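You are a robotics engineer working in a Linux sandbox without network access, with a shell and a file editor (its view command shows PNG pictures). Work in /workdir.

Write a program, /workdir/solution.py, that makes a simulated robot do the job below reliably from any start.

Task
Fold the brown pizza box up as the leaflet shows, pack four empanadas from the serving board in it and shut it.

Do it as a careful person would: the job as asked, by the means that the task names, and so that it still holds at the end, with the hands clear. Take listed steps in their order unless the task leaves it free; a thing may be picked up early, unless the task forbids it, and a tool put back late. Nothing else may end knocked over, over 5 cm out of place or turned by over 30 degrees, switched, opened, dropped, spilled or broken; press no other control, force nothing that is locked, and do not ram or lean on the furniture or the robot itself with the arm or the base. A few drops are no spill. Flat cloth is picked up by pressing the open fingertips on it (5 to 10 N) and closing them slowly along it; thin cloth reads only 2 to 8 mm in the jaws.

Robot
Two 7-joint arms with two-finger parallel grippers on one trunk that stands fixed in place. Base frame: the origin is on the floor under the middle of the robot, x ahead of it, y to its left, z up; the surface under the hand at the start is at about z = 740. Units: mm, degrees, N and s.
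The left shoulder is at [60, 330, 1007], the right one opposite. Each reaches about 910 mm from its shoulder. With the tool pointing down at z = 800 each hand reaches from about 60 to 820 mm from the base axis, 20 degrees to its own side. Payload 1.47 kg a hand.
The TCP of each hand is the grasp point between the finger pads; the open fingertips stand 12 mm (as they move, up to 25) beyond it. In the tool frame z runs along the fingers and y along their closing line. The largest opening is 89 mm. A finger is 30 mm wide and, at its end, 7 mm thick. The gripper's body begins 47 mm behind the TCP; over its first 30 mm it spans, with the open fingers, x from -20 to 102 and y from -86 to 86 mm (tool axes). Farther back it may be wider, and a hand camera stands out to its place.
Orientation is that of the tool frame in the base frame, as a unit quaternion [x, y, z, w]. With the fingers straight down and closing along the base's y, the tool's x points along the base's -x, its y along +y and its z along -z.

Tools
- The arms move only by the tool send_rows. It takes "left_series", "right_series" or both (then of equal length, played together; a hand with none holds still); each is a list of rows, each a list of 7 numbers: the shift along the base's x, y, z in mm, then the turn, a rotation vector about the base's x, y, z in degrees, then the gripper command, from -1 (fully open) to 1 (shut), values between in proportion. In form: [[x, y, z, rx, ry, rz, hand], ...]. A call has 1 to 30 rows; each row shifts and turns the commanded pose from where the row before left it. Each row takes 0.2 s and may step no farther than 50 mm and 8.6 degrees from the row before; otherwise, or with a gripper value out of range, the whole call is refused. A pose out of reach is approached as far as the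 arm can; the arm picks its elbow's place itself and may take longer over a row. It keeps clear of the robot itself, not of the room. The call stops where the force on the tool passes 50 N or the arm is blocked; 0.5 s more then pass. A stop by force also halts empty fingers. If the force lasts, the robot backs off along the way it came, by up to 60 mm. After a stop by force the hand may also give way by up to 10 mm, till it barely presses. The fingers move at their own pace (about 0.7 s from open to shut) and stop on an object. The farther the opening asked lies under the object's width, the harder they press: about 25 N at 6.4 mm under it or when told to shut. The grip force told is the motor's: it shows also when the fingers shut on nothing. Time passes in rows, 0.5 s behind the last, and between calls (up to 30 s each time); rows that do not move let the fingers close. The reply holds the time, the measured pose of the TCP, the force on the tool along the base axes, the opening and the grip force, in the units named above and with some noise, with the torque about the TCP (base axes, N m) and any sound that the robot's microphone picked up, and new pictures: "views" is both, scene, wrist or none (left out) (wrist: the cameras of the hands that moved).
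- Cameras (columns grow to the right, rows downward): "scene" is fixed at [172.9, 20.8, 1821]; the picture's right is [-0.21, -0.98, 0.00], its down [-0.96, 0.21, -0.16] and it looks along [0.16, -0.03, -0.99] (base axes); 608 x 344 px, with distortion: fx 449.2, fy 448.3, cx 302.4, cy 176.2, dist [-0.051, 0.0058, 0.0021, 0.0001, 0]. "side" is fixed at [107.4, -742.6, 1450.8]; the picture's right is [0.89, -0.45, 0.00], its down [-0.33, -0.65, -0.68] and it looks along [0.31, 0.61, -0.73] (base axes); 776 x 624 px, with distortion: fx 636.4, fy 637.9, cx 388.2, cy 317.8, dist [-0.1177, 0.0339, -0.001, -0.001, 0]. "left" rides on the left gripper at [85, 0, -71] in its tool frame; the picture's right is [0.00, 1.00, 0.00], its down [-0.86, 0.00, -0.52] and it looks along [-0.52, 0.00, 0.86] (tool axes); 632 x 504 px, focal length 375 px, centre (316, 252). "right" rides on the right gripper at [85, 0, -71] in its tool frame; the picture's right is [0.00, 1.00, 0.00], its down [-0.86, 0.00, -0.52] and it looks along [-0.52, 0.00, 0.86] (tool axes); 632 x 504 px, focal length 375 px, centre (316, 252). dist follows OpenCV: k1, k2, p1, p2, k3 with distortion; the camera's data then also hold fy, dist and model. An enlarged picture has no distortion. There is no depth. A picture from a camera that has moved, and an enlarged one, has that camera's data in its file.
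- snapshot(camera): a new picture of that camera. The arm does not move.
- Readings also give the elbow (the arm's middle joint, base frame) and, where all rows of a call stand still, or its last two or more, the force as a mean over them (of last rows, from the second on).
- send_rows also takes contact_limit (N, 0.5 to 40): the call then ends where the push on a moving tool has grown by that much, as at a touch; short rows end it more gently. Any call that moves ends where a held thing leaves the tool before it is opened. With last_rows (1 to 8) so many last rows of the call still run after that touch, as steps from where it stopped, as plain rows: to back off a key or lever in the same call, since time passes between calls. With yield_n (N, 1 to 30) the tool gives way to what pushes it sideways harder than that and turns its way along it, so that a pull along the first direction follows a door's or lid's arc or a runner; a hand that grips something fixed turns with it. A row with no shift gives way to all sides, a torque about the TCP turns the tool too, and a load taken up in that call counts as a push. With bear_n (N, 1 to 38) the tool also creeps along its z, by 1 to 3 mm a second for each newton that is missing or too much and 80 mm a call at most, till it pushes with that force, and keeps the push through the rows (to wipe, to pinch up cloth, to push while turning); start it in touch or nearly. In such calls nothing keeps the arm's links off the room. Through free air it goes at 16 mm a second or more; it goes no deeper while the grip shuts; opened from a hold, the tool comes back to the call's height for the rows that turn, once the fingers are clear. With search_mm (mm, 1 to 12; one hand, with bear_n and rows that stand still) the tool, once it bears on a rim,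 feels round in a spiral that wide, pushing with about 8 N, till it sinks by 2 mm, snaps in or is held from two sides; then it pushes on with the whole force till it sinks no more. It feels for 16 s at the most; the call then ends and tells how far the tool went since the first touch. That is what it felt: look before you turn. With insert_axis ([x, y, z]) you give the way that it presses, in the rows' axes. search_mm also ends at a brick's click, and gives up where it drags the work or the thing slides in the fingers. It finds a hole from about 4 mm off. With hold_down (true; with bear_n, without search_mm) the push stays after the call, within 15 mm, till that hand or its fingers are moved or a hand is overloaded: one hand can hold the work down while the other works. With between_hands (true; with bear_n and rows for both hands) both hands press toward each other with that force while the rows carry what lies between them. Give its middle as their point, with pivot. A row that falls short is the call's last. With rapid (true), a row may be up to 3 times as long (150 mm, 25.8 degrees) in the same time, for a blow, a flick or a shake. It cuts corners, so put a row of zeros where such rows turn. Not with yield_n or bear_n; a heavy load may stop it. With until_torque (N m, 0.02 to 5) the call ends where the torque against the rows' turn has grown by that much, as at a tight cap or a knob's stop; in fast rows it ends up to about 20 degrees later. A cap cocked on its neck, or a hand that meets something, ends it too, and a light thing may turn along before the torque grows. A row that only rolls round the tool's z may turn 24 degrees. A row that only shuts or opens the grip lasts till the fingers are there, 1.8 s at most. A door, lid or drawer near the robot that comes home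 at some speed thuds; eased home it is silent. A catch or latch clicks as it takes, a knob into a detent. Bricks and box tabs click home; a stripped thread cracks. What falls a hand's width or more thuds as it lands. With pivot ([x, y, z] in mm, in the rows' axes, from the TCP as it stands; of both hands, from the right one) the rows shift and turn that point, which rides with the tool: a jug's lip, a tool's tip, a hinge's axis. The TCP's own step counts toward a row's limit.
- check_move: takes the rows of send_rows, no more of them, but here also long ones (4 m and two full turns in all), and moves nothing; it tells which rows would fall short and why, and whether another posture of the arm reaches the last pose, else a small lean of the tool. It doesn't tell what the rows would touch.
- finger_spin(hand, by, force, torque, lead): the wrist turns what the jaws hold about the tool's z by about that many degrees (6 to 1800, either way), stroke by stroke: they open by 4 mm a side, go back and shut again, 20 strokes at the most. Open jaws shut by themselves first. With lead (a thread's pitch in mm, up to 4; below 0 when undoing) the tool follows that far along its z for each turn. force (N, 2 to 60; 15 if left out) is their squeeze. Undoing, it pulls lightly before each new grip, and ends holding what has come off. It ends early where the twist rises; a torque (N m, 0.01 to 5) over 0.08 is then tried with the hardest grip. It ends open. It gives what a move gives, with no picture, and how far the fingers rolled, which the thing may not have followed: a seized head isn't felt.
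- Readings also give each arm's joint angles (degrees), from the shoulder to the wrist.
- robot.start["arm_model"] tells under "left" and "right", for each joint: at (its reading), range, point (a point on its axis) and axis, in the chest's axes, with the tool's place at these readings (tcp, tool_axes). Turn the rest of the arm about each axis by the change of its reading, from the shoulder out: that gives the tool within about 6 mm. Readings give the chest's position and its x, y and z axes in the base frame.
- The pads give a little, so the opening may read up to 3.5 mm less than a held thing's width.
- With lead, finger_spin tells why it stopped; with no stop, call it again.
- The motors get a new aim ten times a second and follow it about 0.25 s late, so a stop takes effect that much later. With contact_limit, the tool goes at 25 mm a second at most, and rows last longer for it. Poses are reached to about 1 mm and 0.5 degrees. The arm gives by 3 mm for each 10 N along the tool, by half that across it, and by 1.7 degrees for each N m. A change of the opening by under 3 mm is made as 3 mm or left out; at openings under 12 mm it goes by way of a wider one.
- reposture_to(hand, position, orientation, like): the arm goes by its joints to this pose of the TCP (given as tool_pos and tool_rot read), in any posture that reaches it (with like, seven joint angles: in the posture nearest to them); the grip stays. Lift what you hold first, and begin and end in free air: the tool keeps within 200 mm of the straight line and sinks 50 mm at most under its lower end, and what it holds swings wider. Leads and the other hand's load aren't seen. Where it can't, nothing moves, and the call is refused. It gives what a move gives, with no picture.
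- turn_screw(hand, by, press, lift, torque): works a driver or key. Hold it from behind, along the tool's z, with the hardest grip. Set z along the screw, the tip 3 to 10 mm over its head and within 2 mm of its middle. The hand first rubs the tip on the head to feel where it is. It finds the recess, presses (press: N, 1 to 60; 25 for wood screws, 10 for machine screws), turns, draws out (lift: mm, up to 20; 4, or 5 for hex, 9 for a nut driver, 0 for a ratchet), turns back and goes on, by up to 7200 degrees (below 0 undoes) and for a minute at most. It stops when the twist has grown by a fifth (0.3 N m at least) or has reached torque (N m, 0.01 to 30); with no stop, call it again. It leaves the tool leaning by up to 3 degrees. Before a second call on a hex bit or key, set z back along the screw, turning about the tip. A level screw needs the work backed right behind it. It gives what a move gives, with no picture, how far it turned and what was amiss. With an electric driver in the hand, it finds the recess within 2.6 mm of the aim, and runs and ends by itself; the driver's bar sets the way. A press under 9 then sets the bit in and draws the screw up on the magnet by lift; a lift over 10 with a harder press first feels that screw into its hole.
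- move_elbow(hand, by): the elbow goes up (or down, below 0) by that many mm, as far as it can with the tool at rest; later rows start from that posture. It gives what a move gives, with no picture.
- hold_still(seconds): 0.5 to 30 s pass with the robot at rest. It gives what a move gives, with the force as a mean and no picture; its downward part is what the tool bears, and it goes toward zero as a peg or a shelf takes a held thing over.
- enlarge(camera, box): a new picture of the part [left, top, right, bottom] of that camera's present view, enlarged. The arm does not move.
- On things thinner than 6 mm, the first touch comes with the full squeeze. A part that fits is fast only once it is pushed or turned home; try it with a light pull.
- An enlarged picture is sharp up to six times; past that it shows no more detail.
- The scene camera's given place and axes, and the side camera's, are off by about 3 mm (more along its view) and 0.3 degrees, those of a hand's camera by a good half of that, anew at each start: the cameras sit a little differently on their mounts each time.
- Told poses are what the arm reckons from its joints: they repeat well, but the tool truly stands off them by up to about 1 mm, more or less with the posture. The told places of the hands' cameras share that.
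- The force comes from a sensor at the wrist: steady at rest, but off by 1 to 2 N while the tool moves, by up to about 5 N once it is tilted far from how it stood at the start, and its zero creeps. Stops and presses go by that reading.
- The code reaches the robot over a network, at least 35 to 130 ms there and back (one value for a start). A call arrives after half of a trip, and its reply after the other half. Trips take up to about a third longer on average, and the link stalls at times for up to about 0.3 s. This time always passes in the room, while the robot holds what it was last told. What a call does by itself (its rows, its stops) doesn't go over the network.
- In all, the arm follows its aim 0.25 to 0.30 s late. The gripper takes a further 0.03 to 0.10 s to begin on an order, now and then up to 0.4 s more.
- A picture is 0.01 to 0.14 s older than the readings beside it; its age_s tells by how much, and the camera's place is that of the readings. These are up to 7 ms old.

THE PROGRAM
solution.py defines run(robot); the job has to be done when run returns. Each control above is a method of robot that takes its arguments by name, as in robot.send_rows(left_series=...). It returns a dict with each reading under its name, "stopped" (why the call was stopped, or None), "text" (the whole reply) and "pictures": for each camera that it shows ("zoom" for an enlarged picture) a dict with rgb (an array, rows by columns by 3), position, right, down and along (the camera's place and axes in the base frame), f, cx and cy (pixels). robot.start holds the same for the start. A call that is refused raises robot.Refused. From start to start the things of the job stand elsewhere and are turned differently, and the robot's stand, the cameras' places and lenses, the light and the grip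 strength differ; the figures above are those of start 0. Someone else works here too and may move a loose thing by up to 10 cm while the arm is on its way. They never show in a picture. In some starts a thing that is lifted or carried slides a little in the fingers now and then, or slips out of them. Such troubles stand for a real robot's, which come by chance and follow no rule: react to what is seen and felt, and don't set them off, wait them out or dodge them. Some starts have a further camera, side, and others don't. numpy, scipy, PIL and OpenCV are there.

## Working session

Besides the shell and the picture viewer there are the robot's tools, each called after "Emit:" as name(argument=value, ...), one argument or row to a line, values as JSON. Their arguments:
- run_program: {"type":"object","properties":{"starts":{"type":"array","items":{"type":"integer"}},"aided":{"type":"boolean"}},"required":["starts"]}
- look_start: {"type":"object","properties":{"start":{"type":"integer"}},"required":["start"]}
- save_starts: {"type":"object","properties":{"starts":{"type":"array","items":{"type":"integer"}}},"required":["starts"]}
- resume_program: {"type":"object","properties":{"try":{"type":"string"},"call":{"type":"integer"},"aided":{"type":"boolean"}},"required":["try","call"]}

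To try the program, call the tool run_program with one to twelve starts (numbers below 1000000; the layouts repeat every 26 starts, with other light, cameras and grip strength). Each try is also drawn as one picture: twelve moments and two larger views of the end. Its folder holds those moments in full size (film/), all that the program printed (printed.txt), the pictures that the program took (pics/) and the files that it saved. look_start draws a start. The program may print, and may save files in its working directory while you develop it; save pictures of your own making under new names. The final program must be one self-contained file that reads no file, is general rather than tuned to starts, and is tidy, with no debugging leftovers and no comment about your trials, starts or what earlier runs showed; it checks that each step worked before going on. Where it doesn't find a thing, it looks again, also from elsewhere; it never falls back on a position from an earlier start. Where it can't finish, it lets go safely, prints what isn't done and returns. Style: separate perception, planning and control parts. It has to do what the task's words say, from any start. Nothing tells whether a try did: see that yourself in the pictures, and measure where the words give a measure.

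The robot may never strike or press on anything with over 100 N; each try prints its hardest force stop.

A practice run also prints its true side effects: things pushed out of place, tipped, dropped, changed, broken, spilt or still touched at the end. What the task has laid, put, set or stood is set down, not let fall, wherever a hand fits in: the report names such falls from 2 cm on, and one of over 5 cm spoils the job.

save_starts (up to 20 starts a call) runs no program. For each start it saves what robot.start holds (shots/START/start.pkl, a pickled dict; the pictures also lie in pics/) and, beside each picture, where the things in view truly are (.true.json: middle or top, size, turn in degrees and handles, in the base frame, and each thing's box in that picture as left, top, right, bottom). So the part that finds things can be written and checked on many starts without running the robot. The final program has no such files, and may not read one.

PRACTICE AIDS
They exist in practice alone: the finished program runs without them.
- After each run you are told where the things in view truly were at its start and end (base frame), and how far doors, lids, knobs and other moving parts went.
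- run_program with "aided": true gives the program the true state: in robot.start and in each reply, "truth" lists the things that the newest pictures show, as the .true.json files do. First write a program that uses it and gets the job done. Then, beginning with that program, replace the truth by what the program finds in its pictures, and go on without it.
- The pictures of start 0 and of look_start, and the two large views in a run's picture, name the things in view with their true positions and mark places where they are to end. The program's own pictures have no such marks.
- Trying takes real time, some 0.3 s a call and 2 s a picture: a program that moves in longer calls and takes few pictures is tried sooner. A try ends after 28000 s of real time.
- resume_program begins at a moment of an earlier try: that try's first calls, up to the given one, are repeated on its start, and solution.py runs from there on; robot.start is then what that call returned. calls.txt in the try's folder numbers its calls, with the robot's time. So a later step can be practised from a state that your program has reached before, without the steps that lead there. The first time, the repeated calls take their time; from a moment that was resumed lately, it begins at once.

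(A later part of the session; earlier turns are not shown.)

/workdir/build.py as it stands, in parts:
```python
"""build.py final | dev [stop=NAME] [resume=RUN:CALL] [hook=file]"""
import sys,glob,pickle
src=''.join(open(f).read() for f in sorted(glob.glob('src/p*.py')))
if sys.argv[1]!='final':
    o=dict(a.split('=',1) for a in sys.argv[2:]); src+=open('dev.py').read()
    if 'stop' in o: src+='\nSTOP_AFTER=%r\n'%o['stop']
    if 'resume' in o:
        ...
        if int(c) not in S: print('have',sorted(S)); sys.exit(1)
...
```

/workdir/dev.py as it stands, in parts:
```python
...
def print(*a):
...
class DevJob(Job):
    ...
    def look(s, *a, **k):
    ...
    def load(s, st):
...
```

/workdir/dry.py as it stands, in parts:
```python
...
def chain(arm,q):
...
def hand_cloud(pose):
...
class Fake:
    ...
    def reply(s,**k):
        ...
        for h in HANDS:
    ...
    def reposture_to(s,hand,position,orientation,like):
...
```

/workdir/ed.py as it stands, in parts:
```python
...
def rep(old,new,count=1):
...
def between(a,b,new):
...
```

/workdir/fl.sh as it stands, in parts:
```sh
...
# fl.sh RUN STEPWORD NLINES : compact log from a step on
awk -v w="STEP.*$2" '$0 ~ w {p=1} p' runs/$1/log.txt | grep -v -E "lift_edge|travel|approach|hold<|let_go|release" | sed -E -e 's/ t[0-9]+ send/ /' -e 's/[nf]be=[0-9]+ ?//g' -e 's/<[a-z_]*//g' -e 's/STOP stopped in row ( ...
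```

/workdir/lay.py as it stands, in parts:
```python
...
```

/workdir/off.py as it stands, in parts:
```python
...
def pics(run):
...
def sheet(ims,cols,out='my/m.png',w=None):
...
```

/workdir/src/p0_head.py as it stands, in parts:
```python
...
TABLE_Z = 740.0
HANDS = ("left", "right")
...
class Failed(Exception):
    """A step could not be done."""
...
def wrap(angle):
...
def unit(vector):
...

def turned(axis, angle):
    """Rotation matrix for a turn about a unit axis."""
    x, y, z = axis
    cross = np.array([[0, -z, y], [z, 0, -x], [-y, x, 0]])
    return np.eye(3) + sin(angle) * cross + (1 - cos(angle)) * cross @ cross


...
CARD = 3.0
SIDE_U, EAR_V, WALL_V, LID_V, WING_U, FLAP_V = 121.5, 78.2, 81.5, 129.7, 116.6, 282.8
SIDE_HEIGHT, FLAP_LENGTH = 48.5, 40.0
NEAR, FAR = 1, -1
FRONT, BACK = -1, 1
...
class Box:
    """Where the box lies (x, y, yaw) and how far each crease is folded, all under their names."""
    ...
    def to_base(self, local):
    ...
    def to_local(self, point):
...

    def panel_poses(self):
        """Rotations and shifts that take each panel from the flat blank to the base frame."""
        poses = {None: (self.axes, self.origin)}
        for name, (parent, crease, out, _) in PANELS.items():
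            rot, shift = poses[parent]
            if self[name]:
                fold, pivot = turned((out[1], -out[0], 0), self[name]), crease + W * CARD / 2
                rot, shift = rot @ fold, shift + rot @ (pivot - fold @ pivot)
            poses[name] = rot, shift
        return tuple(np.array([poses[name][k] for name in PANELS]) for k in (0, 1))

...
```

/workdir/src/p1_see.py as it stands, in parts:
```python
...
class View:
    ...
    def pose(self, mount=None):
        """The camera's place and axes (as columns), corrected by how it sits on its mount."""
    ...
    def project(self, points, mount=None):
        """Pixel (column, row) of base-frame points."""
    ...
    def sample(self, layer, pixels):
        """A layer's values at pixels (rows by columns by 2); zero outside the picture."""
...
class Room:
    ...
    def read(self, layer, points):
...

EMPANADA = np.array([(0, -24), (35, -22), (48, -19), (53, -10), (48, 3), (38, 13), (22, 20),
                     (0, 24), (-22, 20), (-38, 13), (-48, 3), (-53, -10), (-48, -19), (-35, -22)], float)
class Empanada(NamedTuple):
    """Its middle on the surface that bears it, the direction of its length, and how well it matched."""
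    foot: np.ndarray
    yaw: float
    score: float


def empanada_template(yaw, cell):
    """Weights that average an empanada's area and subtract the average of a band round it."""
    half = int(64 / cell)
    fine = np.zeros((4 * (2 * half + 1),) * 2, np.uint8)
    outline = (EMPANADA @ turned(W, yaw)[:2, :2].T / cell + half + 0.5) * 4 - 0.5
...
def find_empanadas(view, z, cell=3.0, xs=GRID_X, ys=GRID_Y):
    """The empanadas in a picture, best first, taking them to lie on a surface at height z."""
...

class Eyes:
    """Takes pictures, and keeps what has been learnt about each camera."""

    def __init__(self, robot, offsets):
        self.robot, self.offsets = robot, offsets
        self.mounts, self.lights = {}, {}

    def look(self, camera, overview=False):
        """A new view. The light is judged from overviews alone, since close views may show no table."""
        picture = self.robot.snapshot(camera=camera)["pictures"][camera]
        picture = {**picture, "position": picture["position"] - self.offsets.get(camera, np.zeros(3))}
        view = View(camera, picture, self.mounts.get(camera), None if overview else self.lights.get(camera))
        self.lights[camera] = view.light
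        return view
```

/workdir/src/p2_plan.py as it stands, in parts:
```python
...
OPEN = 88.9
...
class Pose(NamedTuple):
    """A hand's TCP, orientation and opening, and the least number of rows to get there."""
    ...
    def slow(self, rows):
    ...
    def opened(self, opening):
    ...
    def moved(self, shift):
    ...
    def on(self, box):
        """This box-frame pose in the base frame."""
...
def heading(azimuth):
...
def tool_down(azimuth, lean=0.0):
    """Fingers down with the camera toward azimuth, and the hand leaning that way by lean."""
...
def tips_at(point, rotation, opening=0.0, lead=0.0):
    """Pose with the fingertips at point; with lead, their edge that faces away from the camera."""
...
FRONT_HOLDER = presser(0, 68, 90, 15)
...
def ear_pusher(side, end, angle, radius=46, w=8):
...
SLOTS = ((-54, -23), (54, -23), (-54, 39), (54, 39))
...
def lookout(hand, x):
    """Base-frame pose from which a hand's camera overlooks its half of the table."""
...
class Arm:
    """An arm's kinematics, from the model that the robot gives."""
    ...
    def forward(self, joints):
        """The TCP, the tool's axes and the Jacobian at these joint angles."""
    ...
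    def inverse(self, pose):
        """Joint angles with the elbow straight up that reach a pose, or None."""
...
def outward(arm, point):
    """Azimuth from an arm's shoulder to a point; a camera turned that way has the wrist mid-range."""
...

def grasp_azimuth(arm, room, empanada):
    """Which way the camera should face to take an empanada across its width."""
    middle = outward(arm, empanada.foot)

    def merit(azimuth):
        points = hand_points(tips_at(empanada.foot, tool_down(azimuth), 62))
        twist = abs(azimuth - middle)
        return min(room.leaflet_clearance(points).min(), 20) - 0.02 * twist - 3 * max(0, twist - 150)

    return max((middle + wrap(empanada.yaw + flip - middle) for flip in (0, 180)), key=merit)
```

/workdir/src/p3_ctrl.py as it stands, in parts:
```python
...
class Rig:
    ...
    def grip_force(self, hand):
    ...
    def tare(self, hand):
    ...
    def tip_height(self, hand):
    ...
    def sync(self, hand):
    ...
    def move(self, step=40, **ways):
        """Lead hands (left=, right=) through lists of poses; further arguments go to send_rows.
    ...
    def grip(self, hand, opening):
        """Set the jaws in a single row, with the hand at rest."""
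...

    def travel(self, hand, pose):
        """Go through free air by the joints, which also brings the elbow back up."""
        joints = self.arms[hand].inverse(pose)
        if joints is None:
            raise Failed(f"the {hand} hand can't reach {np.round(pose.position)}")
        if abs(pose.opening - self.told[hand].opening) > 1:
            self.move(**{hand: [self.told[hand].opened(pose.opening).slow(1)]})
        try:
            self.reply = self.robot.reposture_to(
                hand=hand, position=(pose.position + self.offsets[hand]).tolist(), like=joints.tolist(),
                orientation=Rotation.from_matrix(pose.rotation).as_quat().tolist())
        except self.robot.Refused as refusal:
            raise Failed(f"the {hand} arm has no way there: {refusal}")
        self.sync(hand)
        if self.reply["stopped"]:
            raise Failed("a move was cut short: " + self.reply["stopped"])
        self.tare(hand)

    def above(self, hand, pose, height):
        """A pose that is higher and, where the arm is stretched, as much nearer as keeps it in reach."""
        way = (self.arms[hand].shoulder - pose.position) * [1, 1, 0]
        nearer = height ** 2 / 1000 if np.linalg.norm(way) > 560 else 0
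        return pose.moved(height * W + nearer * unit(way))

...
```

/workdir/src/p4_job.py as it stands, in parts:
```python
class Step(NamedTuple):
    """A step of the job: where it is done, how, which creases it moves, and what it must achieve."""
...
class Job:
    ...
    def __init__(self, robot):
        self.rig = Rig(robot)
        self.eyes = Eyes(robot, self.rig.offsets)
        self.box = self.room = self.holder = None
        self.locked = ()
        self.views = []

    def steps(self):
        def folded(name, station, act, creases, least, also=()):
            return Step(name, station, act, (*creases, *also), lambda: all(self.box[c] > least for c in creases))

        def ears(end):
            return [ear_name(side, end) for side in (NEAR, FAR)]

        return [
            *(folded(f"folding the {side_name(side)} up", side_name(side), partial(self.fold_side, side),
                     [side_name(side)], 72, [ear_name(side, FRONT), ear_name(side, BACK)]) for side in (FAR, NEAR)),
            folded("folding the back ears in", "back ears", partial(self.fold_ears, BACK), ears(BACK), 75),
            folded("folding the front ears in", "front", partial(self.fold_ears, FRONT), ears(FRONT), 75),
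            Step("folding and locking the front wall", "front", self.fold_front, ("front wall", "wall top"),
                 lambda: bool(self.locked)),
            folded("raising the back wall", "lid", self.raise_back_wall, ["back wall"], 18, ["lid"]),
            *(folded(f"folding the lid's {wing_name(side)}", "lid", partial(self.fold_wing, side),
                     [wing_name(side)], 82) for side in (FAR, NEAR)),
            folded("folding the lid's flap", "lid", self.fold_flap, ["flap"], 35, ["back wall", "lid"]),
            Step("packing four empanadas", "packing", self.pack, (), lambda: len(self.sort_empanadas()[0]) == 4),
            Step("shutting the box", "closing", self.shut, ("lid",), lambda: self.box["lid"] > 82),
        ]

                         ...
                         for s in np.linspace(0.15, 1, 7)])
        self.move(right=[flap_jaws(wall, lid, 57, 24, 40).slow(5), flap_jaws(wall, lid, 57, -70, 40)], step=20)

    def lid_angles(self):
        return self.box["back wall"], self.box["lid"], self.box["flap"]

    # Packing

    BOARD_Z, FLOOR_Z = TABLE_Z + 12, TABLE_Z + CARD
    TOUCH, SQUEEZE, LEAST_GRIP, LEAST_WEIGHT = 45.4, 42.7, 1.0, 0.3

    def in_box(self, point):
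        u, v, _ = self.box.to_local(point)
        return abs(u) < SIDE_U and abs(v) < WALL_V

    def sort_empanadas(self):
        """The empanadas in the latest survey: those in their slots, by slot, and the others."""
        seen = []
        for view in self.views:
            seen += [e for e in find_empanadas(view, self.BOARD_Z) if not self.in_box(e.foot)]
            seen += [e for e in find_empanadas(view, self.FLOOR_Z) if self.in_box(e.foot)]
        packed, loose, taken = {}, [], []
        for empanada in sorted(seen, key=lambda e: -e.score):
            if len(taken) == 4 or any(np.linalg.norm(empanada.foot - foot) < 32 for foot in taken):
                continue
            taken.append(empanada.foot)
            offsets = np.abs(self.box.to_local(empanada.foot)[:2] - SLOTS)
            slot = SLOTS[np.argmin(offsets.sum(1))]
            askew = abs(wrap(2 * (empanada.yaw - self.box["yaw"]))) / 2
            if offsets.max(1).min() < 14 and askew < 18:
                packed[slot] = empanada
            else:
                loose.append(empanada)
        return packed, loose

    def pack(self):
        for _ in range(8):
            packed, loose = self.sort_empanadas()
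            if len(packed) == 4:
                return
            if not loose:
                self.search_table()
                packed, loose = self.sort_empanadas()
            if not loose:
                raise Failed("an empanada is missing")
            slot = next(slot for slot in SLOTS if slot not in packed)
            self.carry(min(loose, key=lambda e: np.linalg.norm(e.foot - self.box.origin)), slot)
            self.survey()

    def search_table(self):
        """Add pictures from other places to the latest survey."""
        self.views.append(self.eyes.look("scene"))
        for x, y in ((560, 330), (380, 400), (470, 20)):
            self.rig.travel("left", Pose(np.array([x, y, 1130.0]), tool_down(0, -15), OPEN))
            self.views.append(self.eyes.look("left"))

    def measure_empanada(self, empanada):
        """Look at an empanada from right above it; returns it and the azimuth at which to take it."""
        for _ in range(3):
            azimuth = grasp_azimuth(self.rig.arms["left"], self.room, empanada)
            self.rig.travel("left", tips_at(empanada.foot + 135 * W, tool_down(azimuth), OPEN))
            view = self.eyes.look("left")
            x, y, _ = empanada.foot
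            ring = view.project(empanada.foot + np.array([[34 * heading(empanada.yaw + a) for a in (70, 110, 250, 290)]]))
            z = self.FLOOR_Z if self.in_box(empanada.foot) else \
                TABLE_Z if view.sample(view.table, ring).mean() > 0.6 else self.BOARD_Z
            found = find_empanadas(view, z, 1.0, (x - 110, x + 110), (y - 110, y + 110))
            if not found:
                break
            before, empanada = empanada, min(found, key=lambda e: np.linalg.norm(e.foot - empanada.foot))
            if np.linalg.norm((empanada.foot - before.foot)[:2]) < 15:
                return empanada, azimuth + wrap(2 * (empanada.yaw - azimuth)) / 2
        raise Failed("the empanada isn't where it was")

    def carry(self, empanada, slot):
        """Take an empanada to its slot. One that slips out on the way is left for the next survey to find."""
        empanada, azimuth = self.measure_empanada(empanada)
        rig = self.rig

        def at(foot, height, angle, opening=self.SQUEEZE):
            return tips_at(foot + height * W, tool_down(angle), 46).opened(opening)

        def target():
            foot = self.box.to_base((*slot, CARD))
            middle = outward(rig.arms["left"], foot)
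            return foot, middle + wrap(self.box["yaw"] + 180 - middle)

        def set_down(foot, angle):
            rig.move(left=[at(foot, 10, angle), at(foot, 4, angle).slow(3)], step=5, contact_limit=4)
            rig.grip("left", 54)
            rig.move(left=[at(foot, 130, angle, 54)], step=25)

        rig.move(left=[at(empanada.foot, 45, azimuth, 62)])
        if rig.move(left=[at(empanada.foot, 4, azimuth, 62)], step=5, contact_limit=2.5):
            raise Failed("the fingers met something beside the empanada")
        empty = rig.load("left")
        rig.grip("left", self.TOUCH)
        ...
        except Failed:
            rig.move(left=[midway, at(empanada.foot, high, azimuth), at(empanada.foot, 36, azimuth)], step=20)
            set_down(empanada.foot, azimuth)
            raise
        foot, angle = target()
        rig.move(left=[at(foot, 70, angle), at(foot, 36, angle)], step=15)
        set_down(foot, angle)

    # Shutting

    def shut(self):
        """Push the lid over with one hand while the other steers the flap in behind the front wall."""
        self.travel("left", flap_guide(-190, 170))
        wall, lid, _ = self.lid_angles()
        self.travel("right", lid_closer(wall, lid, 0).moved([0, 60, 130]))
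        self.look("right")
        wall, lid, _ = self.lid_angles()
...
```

```bash
cd /workdir && for r in runs/04[2-8]_start*; do [ -f $r/log.txt ] || continue; l=$(awk '/STEP folding the front ears/{p=1} /STEP folding and locking/{p=0} p' $r/log.txt | grep -E "look box" | tail -1 | sed -E 's/.*box\(([^)]*)\).*/\1/'); n=$(grep -c REFUSED $r/log.txt); echo "${r#runs/} $l refused=$n"; done | awk 'NF>2' | sort -k2 -n | head -50; python3 mont.py my/m.png 2 700 runs/048_start51/pics/000_side.png runs/048_start51/film/$(ls runs/048_start51/film | tail -1); ls runs/048_start51/film
```

```text
046_start25 327.8 -214.8 180.3 refused=0
048_start51 337.8 -210.3 183.5 refused=5
042_start0 357.9 -125.5 199.9 refused=0
045_start0 359.1 -123.9 199.7 refused=0
042_start2 375.5 -112.3 194.6 refused=0
046_start16 376.1 -179.4 192.9 refused=0
048_start32 378.1 -190.3 187.5 refused=0
046_start6 378.8 -191.6 188.0 refused=0
042_start10 379.3 -209.6 183.7 refused=0
048_start29 380.4 -188.6 187.8 refused=0
042_start7 383.2 -17.3 195.0 refused=0
046_start1 390.7 -210.8 183.9 refused=0
048_start20 392.3 -175.1 187.5 refused=0
048_start23 420.0 -200.2 185.0 refused=0
045_start17 425.9 -83.2 180.5 refused=0
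045_start13 436.8 -171.1 198.3 refused=0
048_start22 437.9 -205.8 196.9 refused=0
046_start8 445.2 -147.9 184.8 refused=0
046_start11 447.7 -223.6 197.9 refused=0
046_start5 447.8 -73.6 183.6 refused=0
046_start14 448.2 -133.8 185.7 refused=0
048_start19 451.9 -185.7 193.9 refused=0
045_start18 452.5 -118.5 188.2 refused=0
048_start21 453.1 -106.9 179.6 refused=0
048_start35 453.8 -149.1 187.7 refused=0
046_start9 454.2 -151.8 188.3 refused=0
048_start31 455.2 -74.2 184.5 refused=0
045_start12 481.8 -132.1 192.4 refused=0
045_start24 527.8 -140.5 198.5 refused=0
042_start24 529.0 -130.3 199.2 refused=0
00_0s.png
01_23s.png
02_42s.png
03_72s.png
04_101s.png
05_127s.png
06_160s.png
07_194s.png
08_244s.png
09_305s.png
10_364s.png
11_431s.png
```

View /workdir/my/m.png

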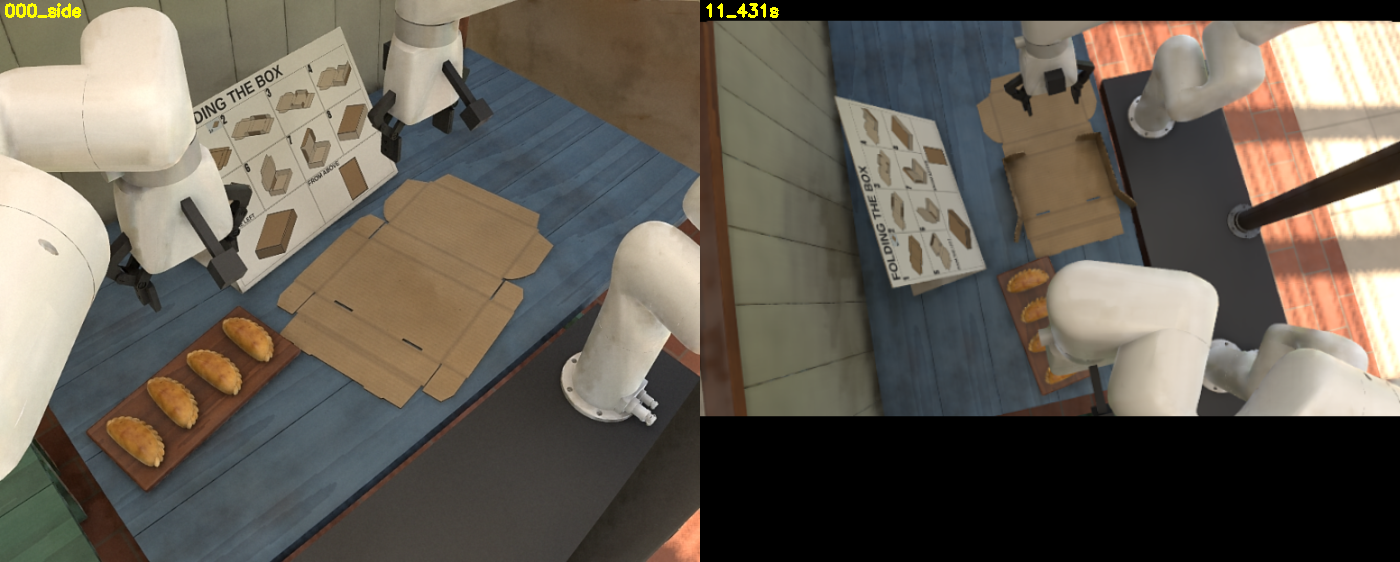

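```bash
cd /workdir && cat > t13.py <<'EOF'
import sys,pickle
src=open('dry.py').read().split('for i in map(int')[0]
exec(src)
start=pickle.load(open('shots/25/start.pkl','rb'))
A={h:Arm(start,h) for h in HANDS}
for name,(x,y,yaw) in {'51':(337.4,-210.7,183.5),'046_25':(327.8,-214.8,180.3),'32':(378,-190,187.5),'10':(379,-209.6,183.7)}.items():
    b=Box(dict(x=x,y=y,yaw=yaw))
    qr=A['right'].inverse(FRONT_HOLDER.on(b)); q0=A['left'].inverse(lookout('left',400)); g=ear_pusher(NEAR,FRONT,-78,58,150).on(b); q1=A['left'].inverse(g)
    print(name,np.round(g.position),np.round(q0),np.round(q1),np.round(qr))
    out=[]
    for f in np.linspace(0,1,11):
        q=q0+f*(q1-q0); p,R,_=A['left'].forward(q); P=Pose(p,R,0)
        a=np.r_[chain(A['left'],q),hand_cloud(P)]; c=np.r_[chain(A['right'],qr),hand_cloud(FRONT_HOLDER.on(b))]
        p0=A['left'].forward(q0)[0]; d=unit(g.position-p0); off=(p-p0)-((p-p0)@d)*d
        out.append('%d/%d'%(np.linalg.norm(a[:,None]-c,axis=2).min(),np.linalg.norm(off)))
    print('   ',*out)
print(A['left'].low,A['left'].high)
EOF
python3 t13.py; awk '/STEP folding the front ears/{p=1} /STEP folding and locking/{p=0} p' runs/046_start25/log.txt | cut -c1-150 | tail -22
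```

```text
51 [ 154. -131.  914.] [ 36.  -8.   0.  89. -15. 109. 122.] [ 78.   4.   0. 122.  -0.  55. -68.] [  6.  -4.   0. 164.  39.  24.  56.]
    463/0 414/25 375/46 336/60 287/68 244/70 188/66 127/57 112/42 146/23 143/0
046_25 [ 149. -125.  914.] [ 36.  -8.   0.  89. -15. 109. 122.] [ 79.   2.   0. 123.  -0.  54. -71.] [  6.  -7.   0. 167.  41.  23.  57.]
    472/0 422/26 382/46 343/60 294/68 251/71 194/67 131/57 116/42 148/23 154/0
32 [ 190. -124.  914.] [ 36.  -8.   0.  89. -15. 109. 122.] [ 74.   4.   0. 122.  -0.  55. -68.] [  8.   3.   0. 155.  36.  26.  57.]
    437/0 392/23 356/41 320/54 273/61 234/63 179/59 122/51 114/38 147/20 148/0
10 [ 195. -131.  914.] [ 36.  -8.   0.  89. -15. 109. 122.] [ 74.   5.   0. 120.  -0.  55. -73.] [  5.   2.   0. 156.  37.  26.  57.]
    449/0 403/23 368/41 333/54 286/61 247/62 190/59 132/51 120/37 150/20 149/0
[-175. -116. -175.   -3. -175.  -95. -175.] [175. 118. 175. 181. 175. 178. 175.]
207 t389 send*3 approach<hold<fold_ears<HO |r [0 68 77] F[-0 -0 0] o88.8 
208 t392 send*14 approach<hold<fold_ears<HO |r [-1 68 12] F[-0 -0 -0] o88.8 
209 t395 send*9 hold<fold_ears<HOOK |r [-1 68 6] F[5 -6 44] o89.2 g1.5 
210 t397 send*7 hold<fold_ears<HOOK |r [0 67 6] F[1 5 29] o89.5 g1.2 
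211 t399 send*1 travel<fold_ears<HOOK |l [-71 -393 422] F[-0 -0 0] o0.0 
212 t404 repo travel<fold_ears<HOOK |l [178 -91 150] F[-0 0 -0] o0.0 nfe=-37 
  213 look box(329.3 -215.6 179.9) ns=82 fs=86 nfe=-40 ffe=-29 nbe=80 fbe=85 TRUE(329.0 -215.0 180.0) || ns=82 fs=85 nfe=-37 nbe=85 fbe=88
214 t410 send*23 fold_ears<HOOK |l [97 -39 7] F[-1 -1 0] o0.0 ns=85 nfe=169 
215 t413 send*12 fold_ears<HOOK |l [95 -116 70] F[-0 0 -0] o0.0 nfe=87 
216 t415 send*7 right_side<fold_ears<HOOK |l [94 -78 47] F[-2 -0 4] o0.0 ns=90 
217 t417 send*8 right_side<fold_ears<HOOK |l [95 -79 70] F[-0 -0 -0] o0.0 ns=88 nfe=85 
218 t419 send*3 fold_ears<HOOK |l [95 -116 150] F[-0 -0 -0] o0.0 
219 t422 repo travel<fold_ears<HOOK |l [-179 -91 150] F[-0 0 0] o0.0 ffe=-31 
  220 look box(327.8 -214.8 180.3) ns=88 fs=83 nfe=86 ffe=-33 nbe=80 fbe=85 TRUE(329.0 -215.0 180.0) || ns=88 fs=85 nfe=85 ffe=-31 nbe=85 fbe=88
221 t427 send*23 fold_ears<HOOK |l [-97 -39 8] F[-0 -0 0] o0.0 fs=88 ffe=167 
222 t431 send*12 fold_ears<HOOK |l [-95 -115 70] F[-0 -0 -0] o0.0 ffe=86 nbe=84 
223 t433 send*7 right_side<fold_ears<HOOK |l [-95 -77 47] F[2 -1 5] o0.0 fs=90 ffe=87 
224 t435 send*8 right_side<fold_ears<HOOK |l [-95 -79 69] F[-0 0 -0] o0.0 ffe=84 
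225 t437 send*3 fold_ears<HOOK |l [-95 -116 149] F[-0 0 -0] o0.0 nfe=85 
226 t438 send*1 travel<survey<HOOK |l [-95 -115 162] F[-0 0 -0] o88.8 
227 t441 repo travel<survey<HOOK |l [-74 -389 433] F[-0 0 0] o88.8 
  228 survey box(329.4 -214.4 180.2) ns=89 fs=91 nfe=86 ffe=87 nbe=80 fbe=85 TRUE(329.0 -215.0 180.0) || ns=88 fs=90 nfe=85 ffe=84 nbe=84 fbe=88
```

```bash
cd /workdir && python3 t6.py 048_start23:193 2>&1 | tail -3; awk '/STEP packing/{p=1} p' runs/048_start20/log.txt | grep -v "travel<survey" | sed -E -e 's/ t[0-9]+ send/ /' -e 's/ns=.*TRUE/T/' -e 's/\|\|.*//' | cut -c1-150 | head -40
```

```text
runs/048_start23/pics/231_left.png sup 0.62 {'near side': (0, 21)} [-0.16  0.13] 82.28703
STEP packing four empanadas call 348 wall 1940
349 *7 release<unhold<place<HOOK |l [9 -42 127] F[-1 0 -1] o88.7
  353 survey box(396.3 -180.4 186.1) nbe=83 fbe=82 nw=89 fw=88 flap=83 bw=25 lid=13 TRUE(395.0 -180.0 186.0) 
355 t666 repo travel<measure_empanada<ca |l [-59 -295 147] F[-1 -0 -1] o88.7 
357 *2 carry<pack<HOOK |l [-58 -293 60] F[-1 -0 -0] o61.6
358 *9 carry<pack<HOOK |l [-58 -293 18] F[-0 -0 -1] o61.6
359 t671 hold load<carry<pack<HOOK |l [-58 -293 19] F[-1 -0 -0] o61.6 z-0.40 
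360 *1 grip<carry<pack<HOOK |l [-58 -293 16] F[-1 -0 -1] o46.1
361 *1 grip<carry<pack<HOOK |l [-58 -293 16] F[-0 -0 0] o44.5 g3.8
362 *2 carry<pack<HOOK |l [-57 -293 26] F[-0 0 -2] o44.5 g4.0
363 *14 carry<pack<HOOK |l [-56 -145 67] F[-0 0 0] o42.8 fbe=84 bw=27 STOP stopped in row 9 (left hand): the held thing left the tool; the commanded p
364 *6 carry<pack<HOOK |l [-54 -23 72] F[-1 -0 -0] o42.8
  365 look box(396.1 -180.3 186.1) nbe=83 fbe=82 nw=89 fw=88 flap=83 bw=25 lid=13 TRUE(395.0 -180.0 186.0) 
367 *4 carry<pack<HOOK |l [-54 -23 39] F[-1 -0 -0] o42.8
368 *9 set_down<carry<pack<HOOK |l [-54 -24 7] F[-1 -0 -0] o42.8
369 *1 grip<set_down<carry<pack<H |l [-54 -24 8] F[-1 0 -0] o54.0
370 *6 set_down<carry<pack<HOOK |l [-54 -24 134] F[-1 -0 -1] o54.0
  375 survey box(396.3 -180.2 186.1) nbe=84 fbe=81 nw=89 fw=88 flap=84 bw=25 lid=13 TRUE(395.0 -180.0 186.0) 
377 t695 repo travel<measure_empanada<ca |l [-49 -196 147] F[-1 -0 -1] o88.7 
379 *3 carry<pack<HOOK |l [-44 -201 48] F[-0 -0 -0] o62.5
380 *9 carry<pack<HOOK |l [-45 -201 12] F[-1 -0 1] o62.5 STOP stopped in row 9 (left hand): the force on the tool changed by as much as was asked; the
PRINT Trouble with packing four empanadas: the fingers met something beside the empanada
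381 *11 let_go<HOOK |l [-44 -201 155] F[-0 0 -1] o76.3
  386 survey box(396.3 -180.4 186.1) nbe=84 fbe=81 nw=89 fw=88 flap=84 bw=25 lid=13 TRUE(395.0 -180.0 186.0) 
388 t714 repo travel<measure_empanada<ca |l [-49 -196 147] F[-1 0 -0] o88.7 
390 *3 carry<pack<HOOK |l [-44 -200 48] F[-1 0 -1] o62.5
391 *9 carry<pack<HOOK |l [-43 -201 12] F[-0 -0 0] o62.5 STOP stopped in row 9 (left hand): the force on the tool changed by as much as was asked; the
PRINT Trouble with packing four empanadas: the fingers met something beside the empanada
392 *11 let_go<HOOK |l [-43 -201 156] F[-0 0 -1] o76.3
  397 survey box(396.3 -180.3 186.1) nbe=84 fbe=81 nw=89 fw=88 flap=84 bw=25 lid=13 TRUE(395.0 -180.0 186.0) 
399 t734 repo travel<measure_empanada<ca |l [-46 -197 146] F[-1 -0 -1] o88.4 
401 *3 carry<pack<HOOK |l [-44 -200 48] F[-1 -0 -1] o61.6
402 *9 carry<pack<HOOK |l [-45 -200 12] F[-0 0 0] o61.6 STOP stopped in row 9 (left hand): the force on the tool changed by as much as was asked; the 
PRINT Trouble with packing four empanadas: the fingers met something beside the empanada
403 *11 let_go<HOOK |l [-44 -200 155] F[-1 0 -1] o76.0
  408 survey box(396.5 -180.4 186.1) nbe=84 fbe=81 nw=89 fw=88 flap=85 bw=25 lid=13 TRUE(395.0 -180.0 186.0) 
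410 t753 repo travel<measure_empanada<ca |l [-48 -196 147] F[-1 0 -1] o88.7 
412 *3 carry<pack<HOOK |l [-45 -201 48] F[-1 0 -1] o61.6
413 *9 carry<pack<HOOK |l [-45 -201 12] F[-0 0 0] o61.6 STOP stopped in row 9 (left hand): the force on the tool changed by as much as was asked; the 
PRINT Trouble with packing four empanadas: the fingers met something beside the empanada
```

View /workdir/my/m.png

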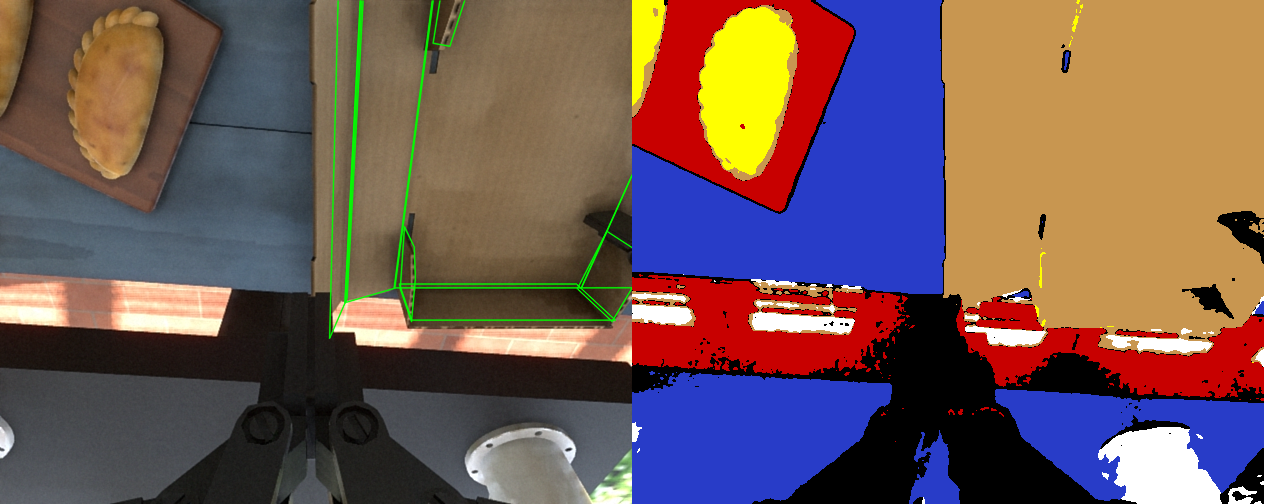

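```bash
cd /workdir && grep -c "isn't as expected" runs/04[2-8]*/log.txt | grep -v ":0"; for r in 19 21 22 23 29 31 32 35; do echo "== $r"; awk '/STEP packing/{p=1} /STEP shutting/{p=0} p' runs/048_start$r/log.txt | grep -E "STOP|PRINT" | sed -E -e 's/ t[0-9]+ send/ /' | cut -c1-150; done; awk '/STEP packing/{p=1} /STEP shutting/{p=0} p' runs/048_start31/log.txt | grep -v "travel<survey" | sed -E -e 's/ t[0-9]+ send/ /' -e 's/ns=.*TRUE/T/' -e 's/nbe=.*TRUE/T/' -e 's/\|\|.*//' | grep -B8 -A22 "held thing" | cut -c1-130
```

```text
runs/042_start0/log.txt:1
runs/045_start17/log.txt:1
runs/046_start16/log.txt:1
runs/048_start23/log.txt:1
== 19
== 21
== 22
== 23
== 29
== 31
367 *24 carry<pack<HOOK |l [-72 -311 70] F[1 -0 0] o42.9 STOP stopped in row 8 (left hand): the held thing left the tool; the commanded pose is now th
393 *9 set_down<carry<pack<HOOK |l [54 39 8] F[1 -0 0] o44.5 g3.8 STOP stopped in row 9 (left hand): the force on the tool changed by as much as was a
== 32
== 35
  357 survey box(458.5 -76.8 183.4) T(458.0 -78.0 183.0) 
359 t657 repo travel<measure_empanada<ca |l [-118 -439 147] F[1 -0 0] o88.3 
361 *2 carry<pack<HOOK |l [-117 -437 59] F[0 -0 0] o61.6 TEXT left joints allow a turn about the tool's z of: [250.0, -180.0] 
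362 *9 carry<pack<HOOK |l [-117 -437 18] F[0 -1 0] o61.6 TEXT left joints allow a turn about the tool's z of: [250.0, -180.0] 
363 t662 hold load<carry<pack<HOOK |l [-117 -437 18] F[0 -0 -0] o61.6 z-0.10 
364 *1 grip<carry<pack<HOOK |l [-117 -437 15] F[1 -0 -0] o46.1 TEXT left joints allow a turn about the tool's z of: [250.0, -180.0
365 *1 grip<carry<pack<HOOK |l [-117 -437 15] F[0 -0 0] o44.8 g3.2 TEXT left joints allow a turn about the tool's z of: [250.0, -1
366 *2 carry<pack<HOOK |l [-117 -437 25] F[1 -0 -1] o44.8 g2.9 TEXT left joints allow a turn about the tool's z of: [250.0, -180.0
367 *24 carry<pack<HOOK |l [-72 -311 70] F[1 -0 0] o42.9 STOP stopped in row 8 (left hand): the held thing left the tool; the comm
368 *16 carry<pack<HOOK |l [54 38 72] F[1 -0 0] o42.9 TEXT left joints allow a turn about the tool's z of: [260.0, -120.0] nbe=84 
  369 look box(458.5 -76.1 183.4) T(458.0 -78.0 183.0) 
371 *4 carry<pack<HOOK |l [54 39 39] F[1 -1 1] o42.9 TEXT left joints allow a turn about the tool's z of: [270.0, -150.0] 
372 *9 set_down<carry<pack<HOOK |l [54 39 6] F[1 -0 0] o42.9 TEXT left joints allow a turn about the tool's z of: [270.0, -150.0] 
373 *1 grip<set_down<carry<pack<H |l [54 39 8] F[1 -0 1] o54.1 TEXT left joints allow a turn about the tool's z of: [270.0, -150.0
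374 *6 set_down<carry<pack<HOOK |l [54 38 135] F[1 -0 -0] o54.1 TEXT left joints allow a turn about the tool's z of: [260.0, -120.
  379 survey box(458.6 -76.7 183.4) T(458.0 -78.0 183.0) 
381 t687 repo travel<measure_empanada<ca |l [-83 -360 147] F[0 -1 0] o88.8 
383 *2 carry<pack<HOOK |l [-85 -359 60] F[1 -0 1] o62.1 TEXT left joints allow a turn about the tool's z of: [220.0, -140.0] 
384 *9 carry<pack<HOOK |l [-85 -358 18] F[1 -1 0] o62.1 TEXT left joints allow a turn about the tool's z of: [250.0, -180.0] 
385 t692 hold load<carry<pack<HOOK |l [-85 -358 19] F[1 -1 0] o62.1 z0.40 
386 *1 grip<carry<pack<HOOK |l [-85 -358 16] F[1 -1 1] o46.4 TEXT left joints allow a turn about the tool's z of: [250.0, -180.0] 
387 *1 grip<carry<pack<HOOK |l [-85 -358 16] F[1 -1 1] o44.5 g4.3 TEXT left joints allow a turn about the tool's z of: [250.0, -18
388 *2 carry<pack<HOOK |l [-85 -358 24] F[1 -0 -1] o44.5 g4.2 TEXT left joints allow a turn about the tool's z of: [250.0, -180.0]
389 *20 carry<pack<HOOK |l [54 39 71] F[1 0 -0] o44.5 g4.2 TEXT left joints allow a turn about the tool's z of: [260.0, -150.0] nb
  390 look box(458.3 -75.8 183.4) T(458.0 -78.0 183.0) 
392 *4 carry<pack<HOOK |l [54 39 38] F[1 -0 -1] o44.5 g4.7 TEXT left joints allow a turn about the tool's z of: [270.0, -150.0] 
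393 *9 set_down<carry<pack<HOOK |l [54 39 8] F[1 -0 0] o44.5 g3.8 STOP stopped in row 9 (left hand): the force on the tool changed
394 *1 grip<set_down<carry<pack<H |l [54 39 10] F[1 -0 0] o54.1 TEXT left joints allow a turn about the tool's z of: [270.0, -150.
395 *5 set_down<carry<pack<HOOK |l [54 38 135] F[1 0 0] o54.1 TEXT left joints allow a turn about the tool's z of: [260.0, -120.0]
  400 survey box(458.5 -76.6 183.4) T(458.0 -78.0 183.0) 
  405 survey box(458.5 -76.7 183.4) T(458.0 -78.0 183.0) 
```

```bash
cd /workdir && python3 - <<'EOF'
from off import *
d,F=pics('048_start20'); calls=[l.split() for l in open(d+'/calls.txt')]; snaps=[int(c[0]) for c in calls if c[-1]=='snapshot']; at=dict(zip(snaps[len(snaps)-len(F):],F))
print({k:v.split('/')[-1] for k,v in at.items() if 350<k<382})
ims=[np.array(Image.open(at[k]).convert('RGB')) for k in (356,365,373,378) if k in at]
ims=[cv2.resize(i,(632,504)) for i in ims]
sheet(ims,2)
EOF
```

```text
{352: '400_left.png', 353: '401_right.png', 354: '402_side.png', 356: '404_left.png', 365: '414_right.png', 366: '415_side.png', 374: '423_left.png', 375: '424_right.png', 376: '425_side.png', 378: '427_left.png'}
```

View /workdir/my/m.png

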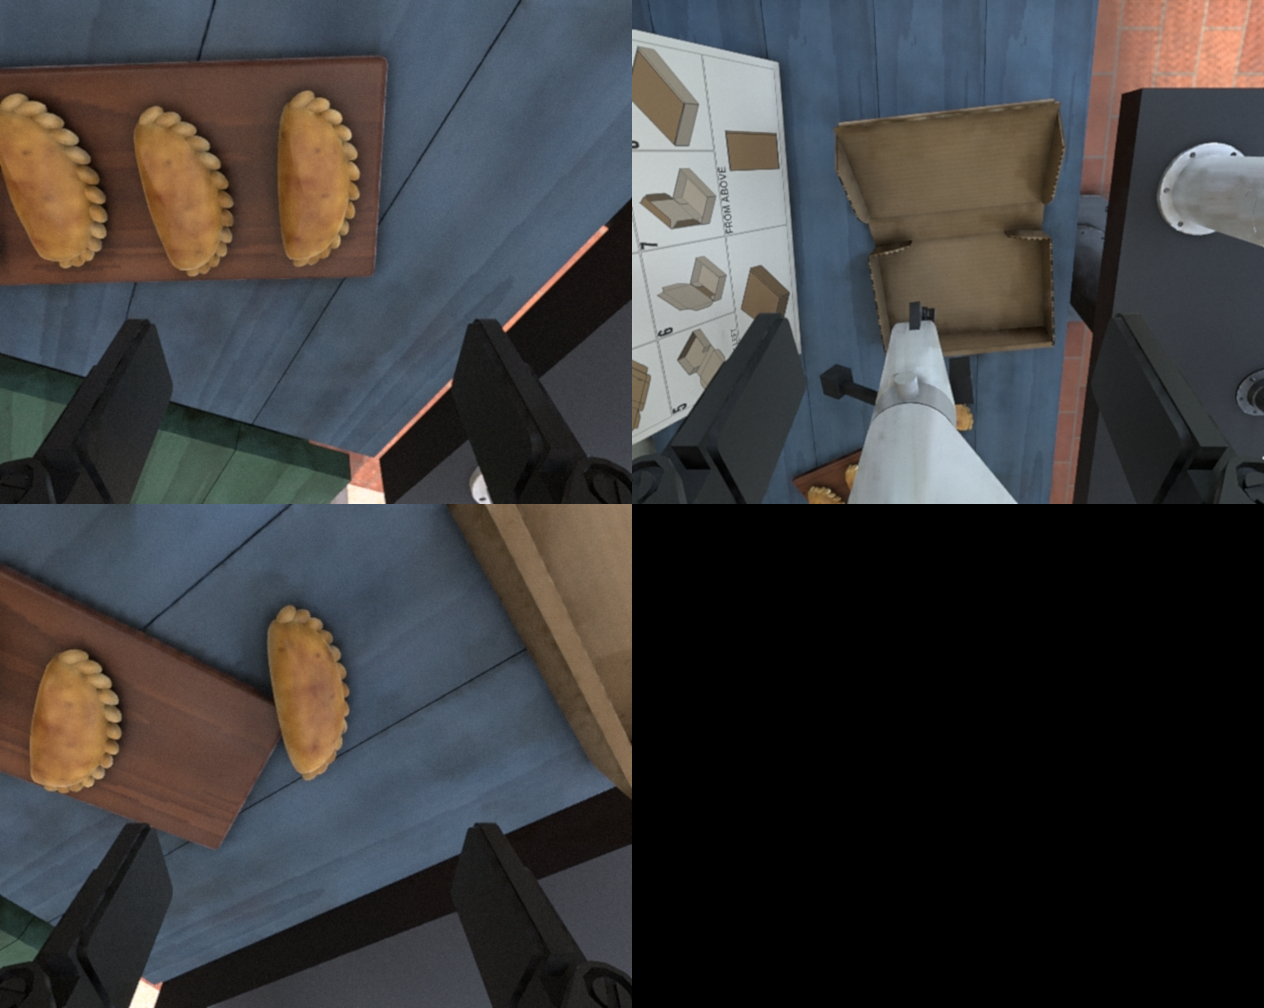

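```bash
cd /workdir && cat ed.py && cp -r src /tmp/src_048 && cat > /tmp/e.py <<'EOF'
from ed import *
between('''    def travel(self, hand, pose):
        """Go through free air by the joints''','''    def above(self, hand''','''    def reposture(self, hand, pose):
        """Go to pose by the joints, which also brings the elbow back up. False if the robot finds no way."""
        joints = self.arms[hand].inverse(pose)
        if joints is None:
            raise Failed(f"the {hand} hand can't reach {np.round(pose.position)}")
        try:
            self.reply = self.robot.reposture_to(
                hand=hand, position=(pose.position + self.offsets[hand]).tolist(), like=joints.tolist(),
                orientation=Rotation.from_matrix(pose.rotation).as_quat().tolist())
        except self.robot.Refused:
            return False
        self.sync(hand)
        if self.reply["stopped"]:
            raise Failed("a move was cut short: " + self.reply["stopped"])
        return True

    def travel(self, hand, pose):
        """Go through free air; where the other arm is in the way, by a detour on the hand's own side."""
        if abs(pose.opening - self.told[hand].opening) > 1:
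            self.move(**{hand: [self.told[hand].opened(pose.opening)]})
        if not self.reposture(hand, pose):
            detour = np.array([0, math.copysign(120, self.arms[hand].shoulder[1]), 40])
            if not self.reposture(hand, pose.moved(detour)):
                self.move(**{hand: [self.told[hand].moved(detour)]})
                if not self.reposture(hand, pose.moved(detour)):
                    raise Failed(f"the {hand} arm finds no way to {np.round(pose.position)}")
            self.move(**{hand: [pose]})
        self.tare(hand)

''')
rep('''self.told[hand].opened(pose.opening)]})
        if not self.rep''','''self.told[hand].opened(pose.opening).slow(1)]})
        if not self.rep''')
rep('''            Step("packing four empanadas", "packing", self.pack, (), lambda: len(self.sort_empanadas()[0]) == 4),
''','''            *(Step(f"packing empanada {count}", "packing", self.pack_one, (), partial(self.has_packed, count))
              for count in (1, 2, 3, 4)),
''')
rep('''    BOARD_Z, FLOOR_Z = TABLE_Z + 12, TABLE_Z + CARD
    TOUCH, SQUEEZE, LEAST_GRIP, LEAST_WEIGHT = 45.4, 42.7, 1.0, 0.3

    def in_box(self, point):
        u, v, _ = self.box.to_local(point)
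        return abs(u) < SIDE_U and abs(v) < WALL_V

''','''    ASTRIDE, TOUCH, SQUEEZE, RELEASE = 62, 45.4, 42.7, 54
    LEAST_GRIP, LEAST_WEIGHT = 1.0, 0.3
    CARRY_Z = TABLE_Z + 67

''')
rep('''find_empanadas(view, self.BOARD_Z) if not self.in_box(e.foot)]''','''find_empanadas(view, BOARD_Z) if not self.box.holds(e.foot)]''')
rep('''find_empanadas(view, self.FLOOR_Z) if self.in_box(e.foot)]''','''find_empanadas(view, FLOOR_Z) if self.box.holds(e.foot)]''')
rep('''    def panel_poses(self):''','''    def holds(self, point):
        u, v, _ = self.to_local(point)
        return abs(u) < SIDE_U and abs(v) < WALL_V

    def wall_distance(self, points):
        """How far points are, seen from above, from the side walls and the double front wall."""
        u, v, _ = np.moveaxis(self.to_local(points), -1, 0)
        outside = np.hypot(np.maximum(np.abs(u) - SIDE_U, 0), np.maximum(np.abs(v) - WALL_V, 0))
        return np.maximum(outside, np.minimum(SIDE_U - np.abs(u), v + WALL_V - 8))

    def panel_poses(self):''')
rep('''EMPANADA = np.array([''','''BOARD_Z, FLOOR_Z = TABLE_Z + 12, TABLE_Z + CARD
EMPANADA = np.array([''')
rep('''    yaw: float
    score: float
''','''    yaw: float
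    score: float

    def beside(self, side):
        """Points of the surface on which a finger comes down beside it, to its left (1) or right (-1)."""
        along, across = np.mgrid[-15:16:5, 28:41:4]
        return self.foot + np.stack([along, side * across, 0 * along], -1) @ turned(W, self.yaw).T
''')
rep('''class Eyes:''','''def find_again(view, box, empanada):
    """The empanada that a close view shows nearest to an earlier sighting, or None."""
    x, y, _ = empanada.foot
    bare = np.mean([view.sample(view.table, view.project(empanada.beside(side))) for side in (1, -1)])
    z = FLOOR_Z if box.holds(empanada.foot) else TABLE_Z if bare > 0.6 else BOARD_Z
    found = find_empanadas(view, z, 1.0, (x - 110, x + 110), (y - 110, y + 110))
    return min(found, key=lambda e: apart(e.foot, empanada.foot), default=None)


def crowding(view, box, empanada, side):
    """How high things stand on one side of an empanada: the board's top, other empanadas, the box's walls."""
    points = empanada.beside(side)
    wood, pastry = (view.sample(layer, view.project(points)).mean() for layer in (view.wood, view.pastry))
    return 12 * wood + 27 * pastry + SIDE_HEIGHT * (box.wall_distance(points).min() < 4)


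class Eyes:''')
rep('''def turned(axis, angle):''','''def apart(a, b):
    """Distance between two points, seen from above."""
    return math.hypot(a[0] - b[0], a[1] - b[1])


def turned(axis, angle):''')
rep('''def grasp_azimuth(arm''','''def astride(foot, height, azimuth, opening):
    """Jaws across an empanada, such that the fingertips are height mm above its foot when they hold it."""
    return tips_at(foot + height * W, tool_down(azimuth), 46).opened(opening)


def grasp_azimuth(arm''')
between('''    def pack(self):''','''    def search_table(self):''','''    def has_packed(self, count):
        return len(self.sort_empanadas()[0]) >= count

    def pack_one(self):
        """Put the loose empanada that is nearest to the box in the first free slot."""
        if not self.sort_empanadas()[1]:
            self.search_table()
        packed, loose = self.sort_empanadas()
        if not loose:
            raise Failed("an empanada is missing")
        empanada, azimuth, view = self.measure_empanada(min(loose, key=lambda e: apart(e.foot, self.box.origin)))
        sides = {side: crowding(view, self.box, empanada, side) for side in (1, -1)}
        if max(sides.values()) < SIDE_HEIGHT and self.pick_up(empanada.foot, azimuth):
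            self.carry(empanada.foot, azimuth, next(slot for slot in SLOTS if slot not in packed))
        else:
            self.draw_aside(empanada.foot, heading(empanada.yaw + 90 * min(sides, key=sides.get)))
            raise Failed("the empanada was hemmed in")

''')
between('''    def measure_empanada(self, empanada):''','''    # Shutting''','''    def measure_empanada(self, empanada):
        """Bring the jaws over an empanada, looking twice; returns it, the jaws' azimuth and the view from above."""
        for _ in range(3):
            azimuth = grasp_azimuth(self.rig.arms["left"], self.room, empanada)
            self.rig.travel("left", tips_at(empanada.foot + 135 * W, tool_down(azimuth), OPEN))
            view = self.eyes.look("left")
            before, empanada = empanada, find_again(view, self.box, empanada)
            if empanada is None:
                break
            if apart(empanada.foot, before.foot) < 15:
                azimuth += wrap(2 * (empanada.yaw - azimuth)) / 2
                self.rig.move(left=[astride(empanada.foot, 58, azimuth, self.ASTRIDE)])
                close = find_again(self.eyes.look("left"), self.box, empanada)
                if close and apart(close.foot, empanada.foot) < 12:
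                    return empanada, azimuth, view
                break
        raise Failed("the empanada isn't where it was")

    def pick_up(self, foot, azimuth):
        """Lower the jaws as far as they go round an empanada, take it gently and lift it a little."""
        rig = self.rig
        rig.move(left=[astride(foot, 34, azimuth, self.ASTRIDE)], step=12)
        if rig.move(left=[astride(foot, 4, azimuth, self.ASTRIDE)], step=2.5, contact_limit=2.5):
            rig.move(left=[rig.told["left"].moved(4 * W)])
        grasp = rig.told["left"]
        self.empty_load = rig.load("left")
        rig.grip("left", self.TOUCH)
        rig.grip("left", self.SQUEEZE)
        rig.move(left=[rig.told["left"].moved(10 * W).slow(2)])
        if self.bears_empanada():
            return True
        rig.move(left=[grasp.opened(self.SQUEEZE).slow(3), grasp.slow(3)])
        return False

    def bears_empanada(self):
        rig = self.rig
        return rig.grip_force("left") > self.LEAST_GRIP or rig.load("left") - self.empty_load > self.LEAST_WEIGHT

    def draw_aside(self, foot, way):
        """Draw an empanada sideways, with a finger on its flank or, where none fits beside it, on its shoulder."""
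        rig = self.rig
        rig.move(left=[rig.told["left"].moved(20 * way)], step=4, contact_limit=4)
        room = rig.tip_height("left") + TABLE_Z - foot[2]
        rig.move(left=[rig.told["left"].moved((7 - room) * W)], step=2, contact_limit=2)
        rig.move(left=[rig.told["left"].moved(24 * way)], step=3, contact_limit=5)
        rig.move(left=[rig.told["left"].moved(6 * W - 4 * way).slow(2)])

    def carry(self, source, azimuth, slot):
        """Take the held empanada low over the wall to its slot, or back again if the box has gone from there."""
        rig = self.rig
        hang = float(np.clip(rig.tip_height("left") + TABLE_Z - source[2] - 14, 0, 14))

        def over(foot, angle):
            return astride(foot, self.CARRY_Z + hang - foot[2], angle, self.SQUEEZE)

        def target():
            foot = self.box.to_base((*slot, CARD))
            middle = outward(rig.arms["left"], foot)
            return foot, middle + wrap(self.box["yaw"] + 180 - middle)

        def set_down(foot, angle):
            rig.move(left=[over(foot, angle), astride(foot, 36 + hang, angle, self.SQUEEZE)], step=15)
            rig.move(left=[astride(foot, 10 + hang, angle, self.SQUEEZE),
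                           astride(foot, 4, angle, self.SQUEEZE).slow(3 + round(hang / 2))], step=5, contact_limit=4)
            rig.grip("left", self.RELEASE)
            rig.move(left=[astride(foot, 130, angle, self.RELEASE)], step=25)

        foot, angle = target()
        midway = over((foot + source) / 2, (azimuth + angle) / 2)
        rig.move(left=[over(source, azimuth), midway, over(foot, angle)], step=25)
        if not self.bears_empanada():
            raise Failed("the empanada has slipped out")
        try:
            self.look("right")
        except Failed:
            rig.move(left=[midway], step=25)
            set_down(source, azimuth)
            raise
        set_down(*target())

''')
rep('''        self.views = []

    def steps''','''        self.views = []
        self.empty_load = 0.0

    def steps''')
EOF
PYTHONPATH=. python3 /tmp/e.py && python3 build.py final && awk 'length>120{print FILENAME": "FNR": "length}' src/*.py
```

```text
import glob
def rep(old,new,count=1):
    hits=[f for f in sorted(glob.glob('src/p*.py'))+['dev.py'] if old in open(f).read()]
    assert len(hits)==1,(old[:60],hits); s=open(hits[0]).read(); assert s.count(old)==count,(old[:60],s.count(old)); open(hits[0],'w').write(s.replace(old,new))
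def between(a,b,new):
    hits=[f for f in sorted(glob.glob('src/p*.py'))+['dev.py'] if a in open(f).read()]
    assert len(hits)==1,(a[:60],hits); s=open(hits[0]).read(); i=s.index(a); j=s.index(b,i) if b else len(s); open(hits[0],'w').write(s[:i]+new+s[j:])
src/p1_see.py: 159: 125
src/p2_plan.py: 191: 161
src/p2_plan.py: 195: 121
src/p4_job.py: 374: 121
src/p4_job.py: 420: 121
```

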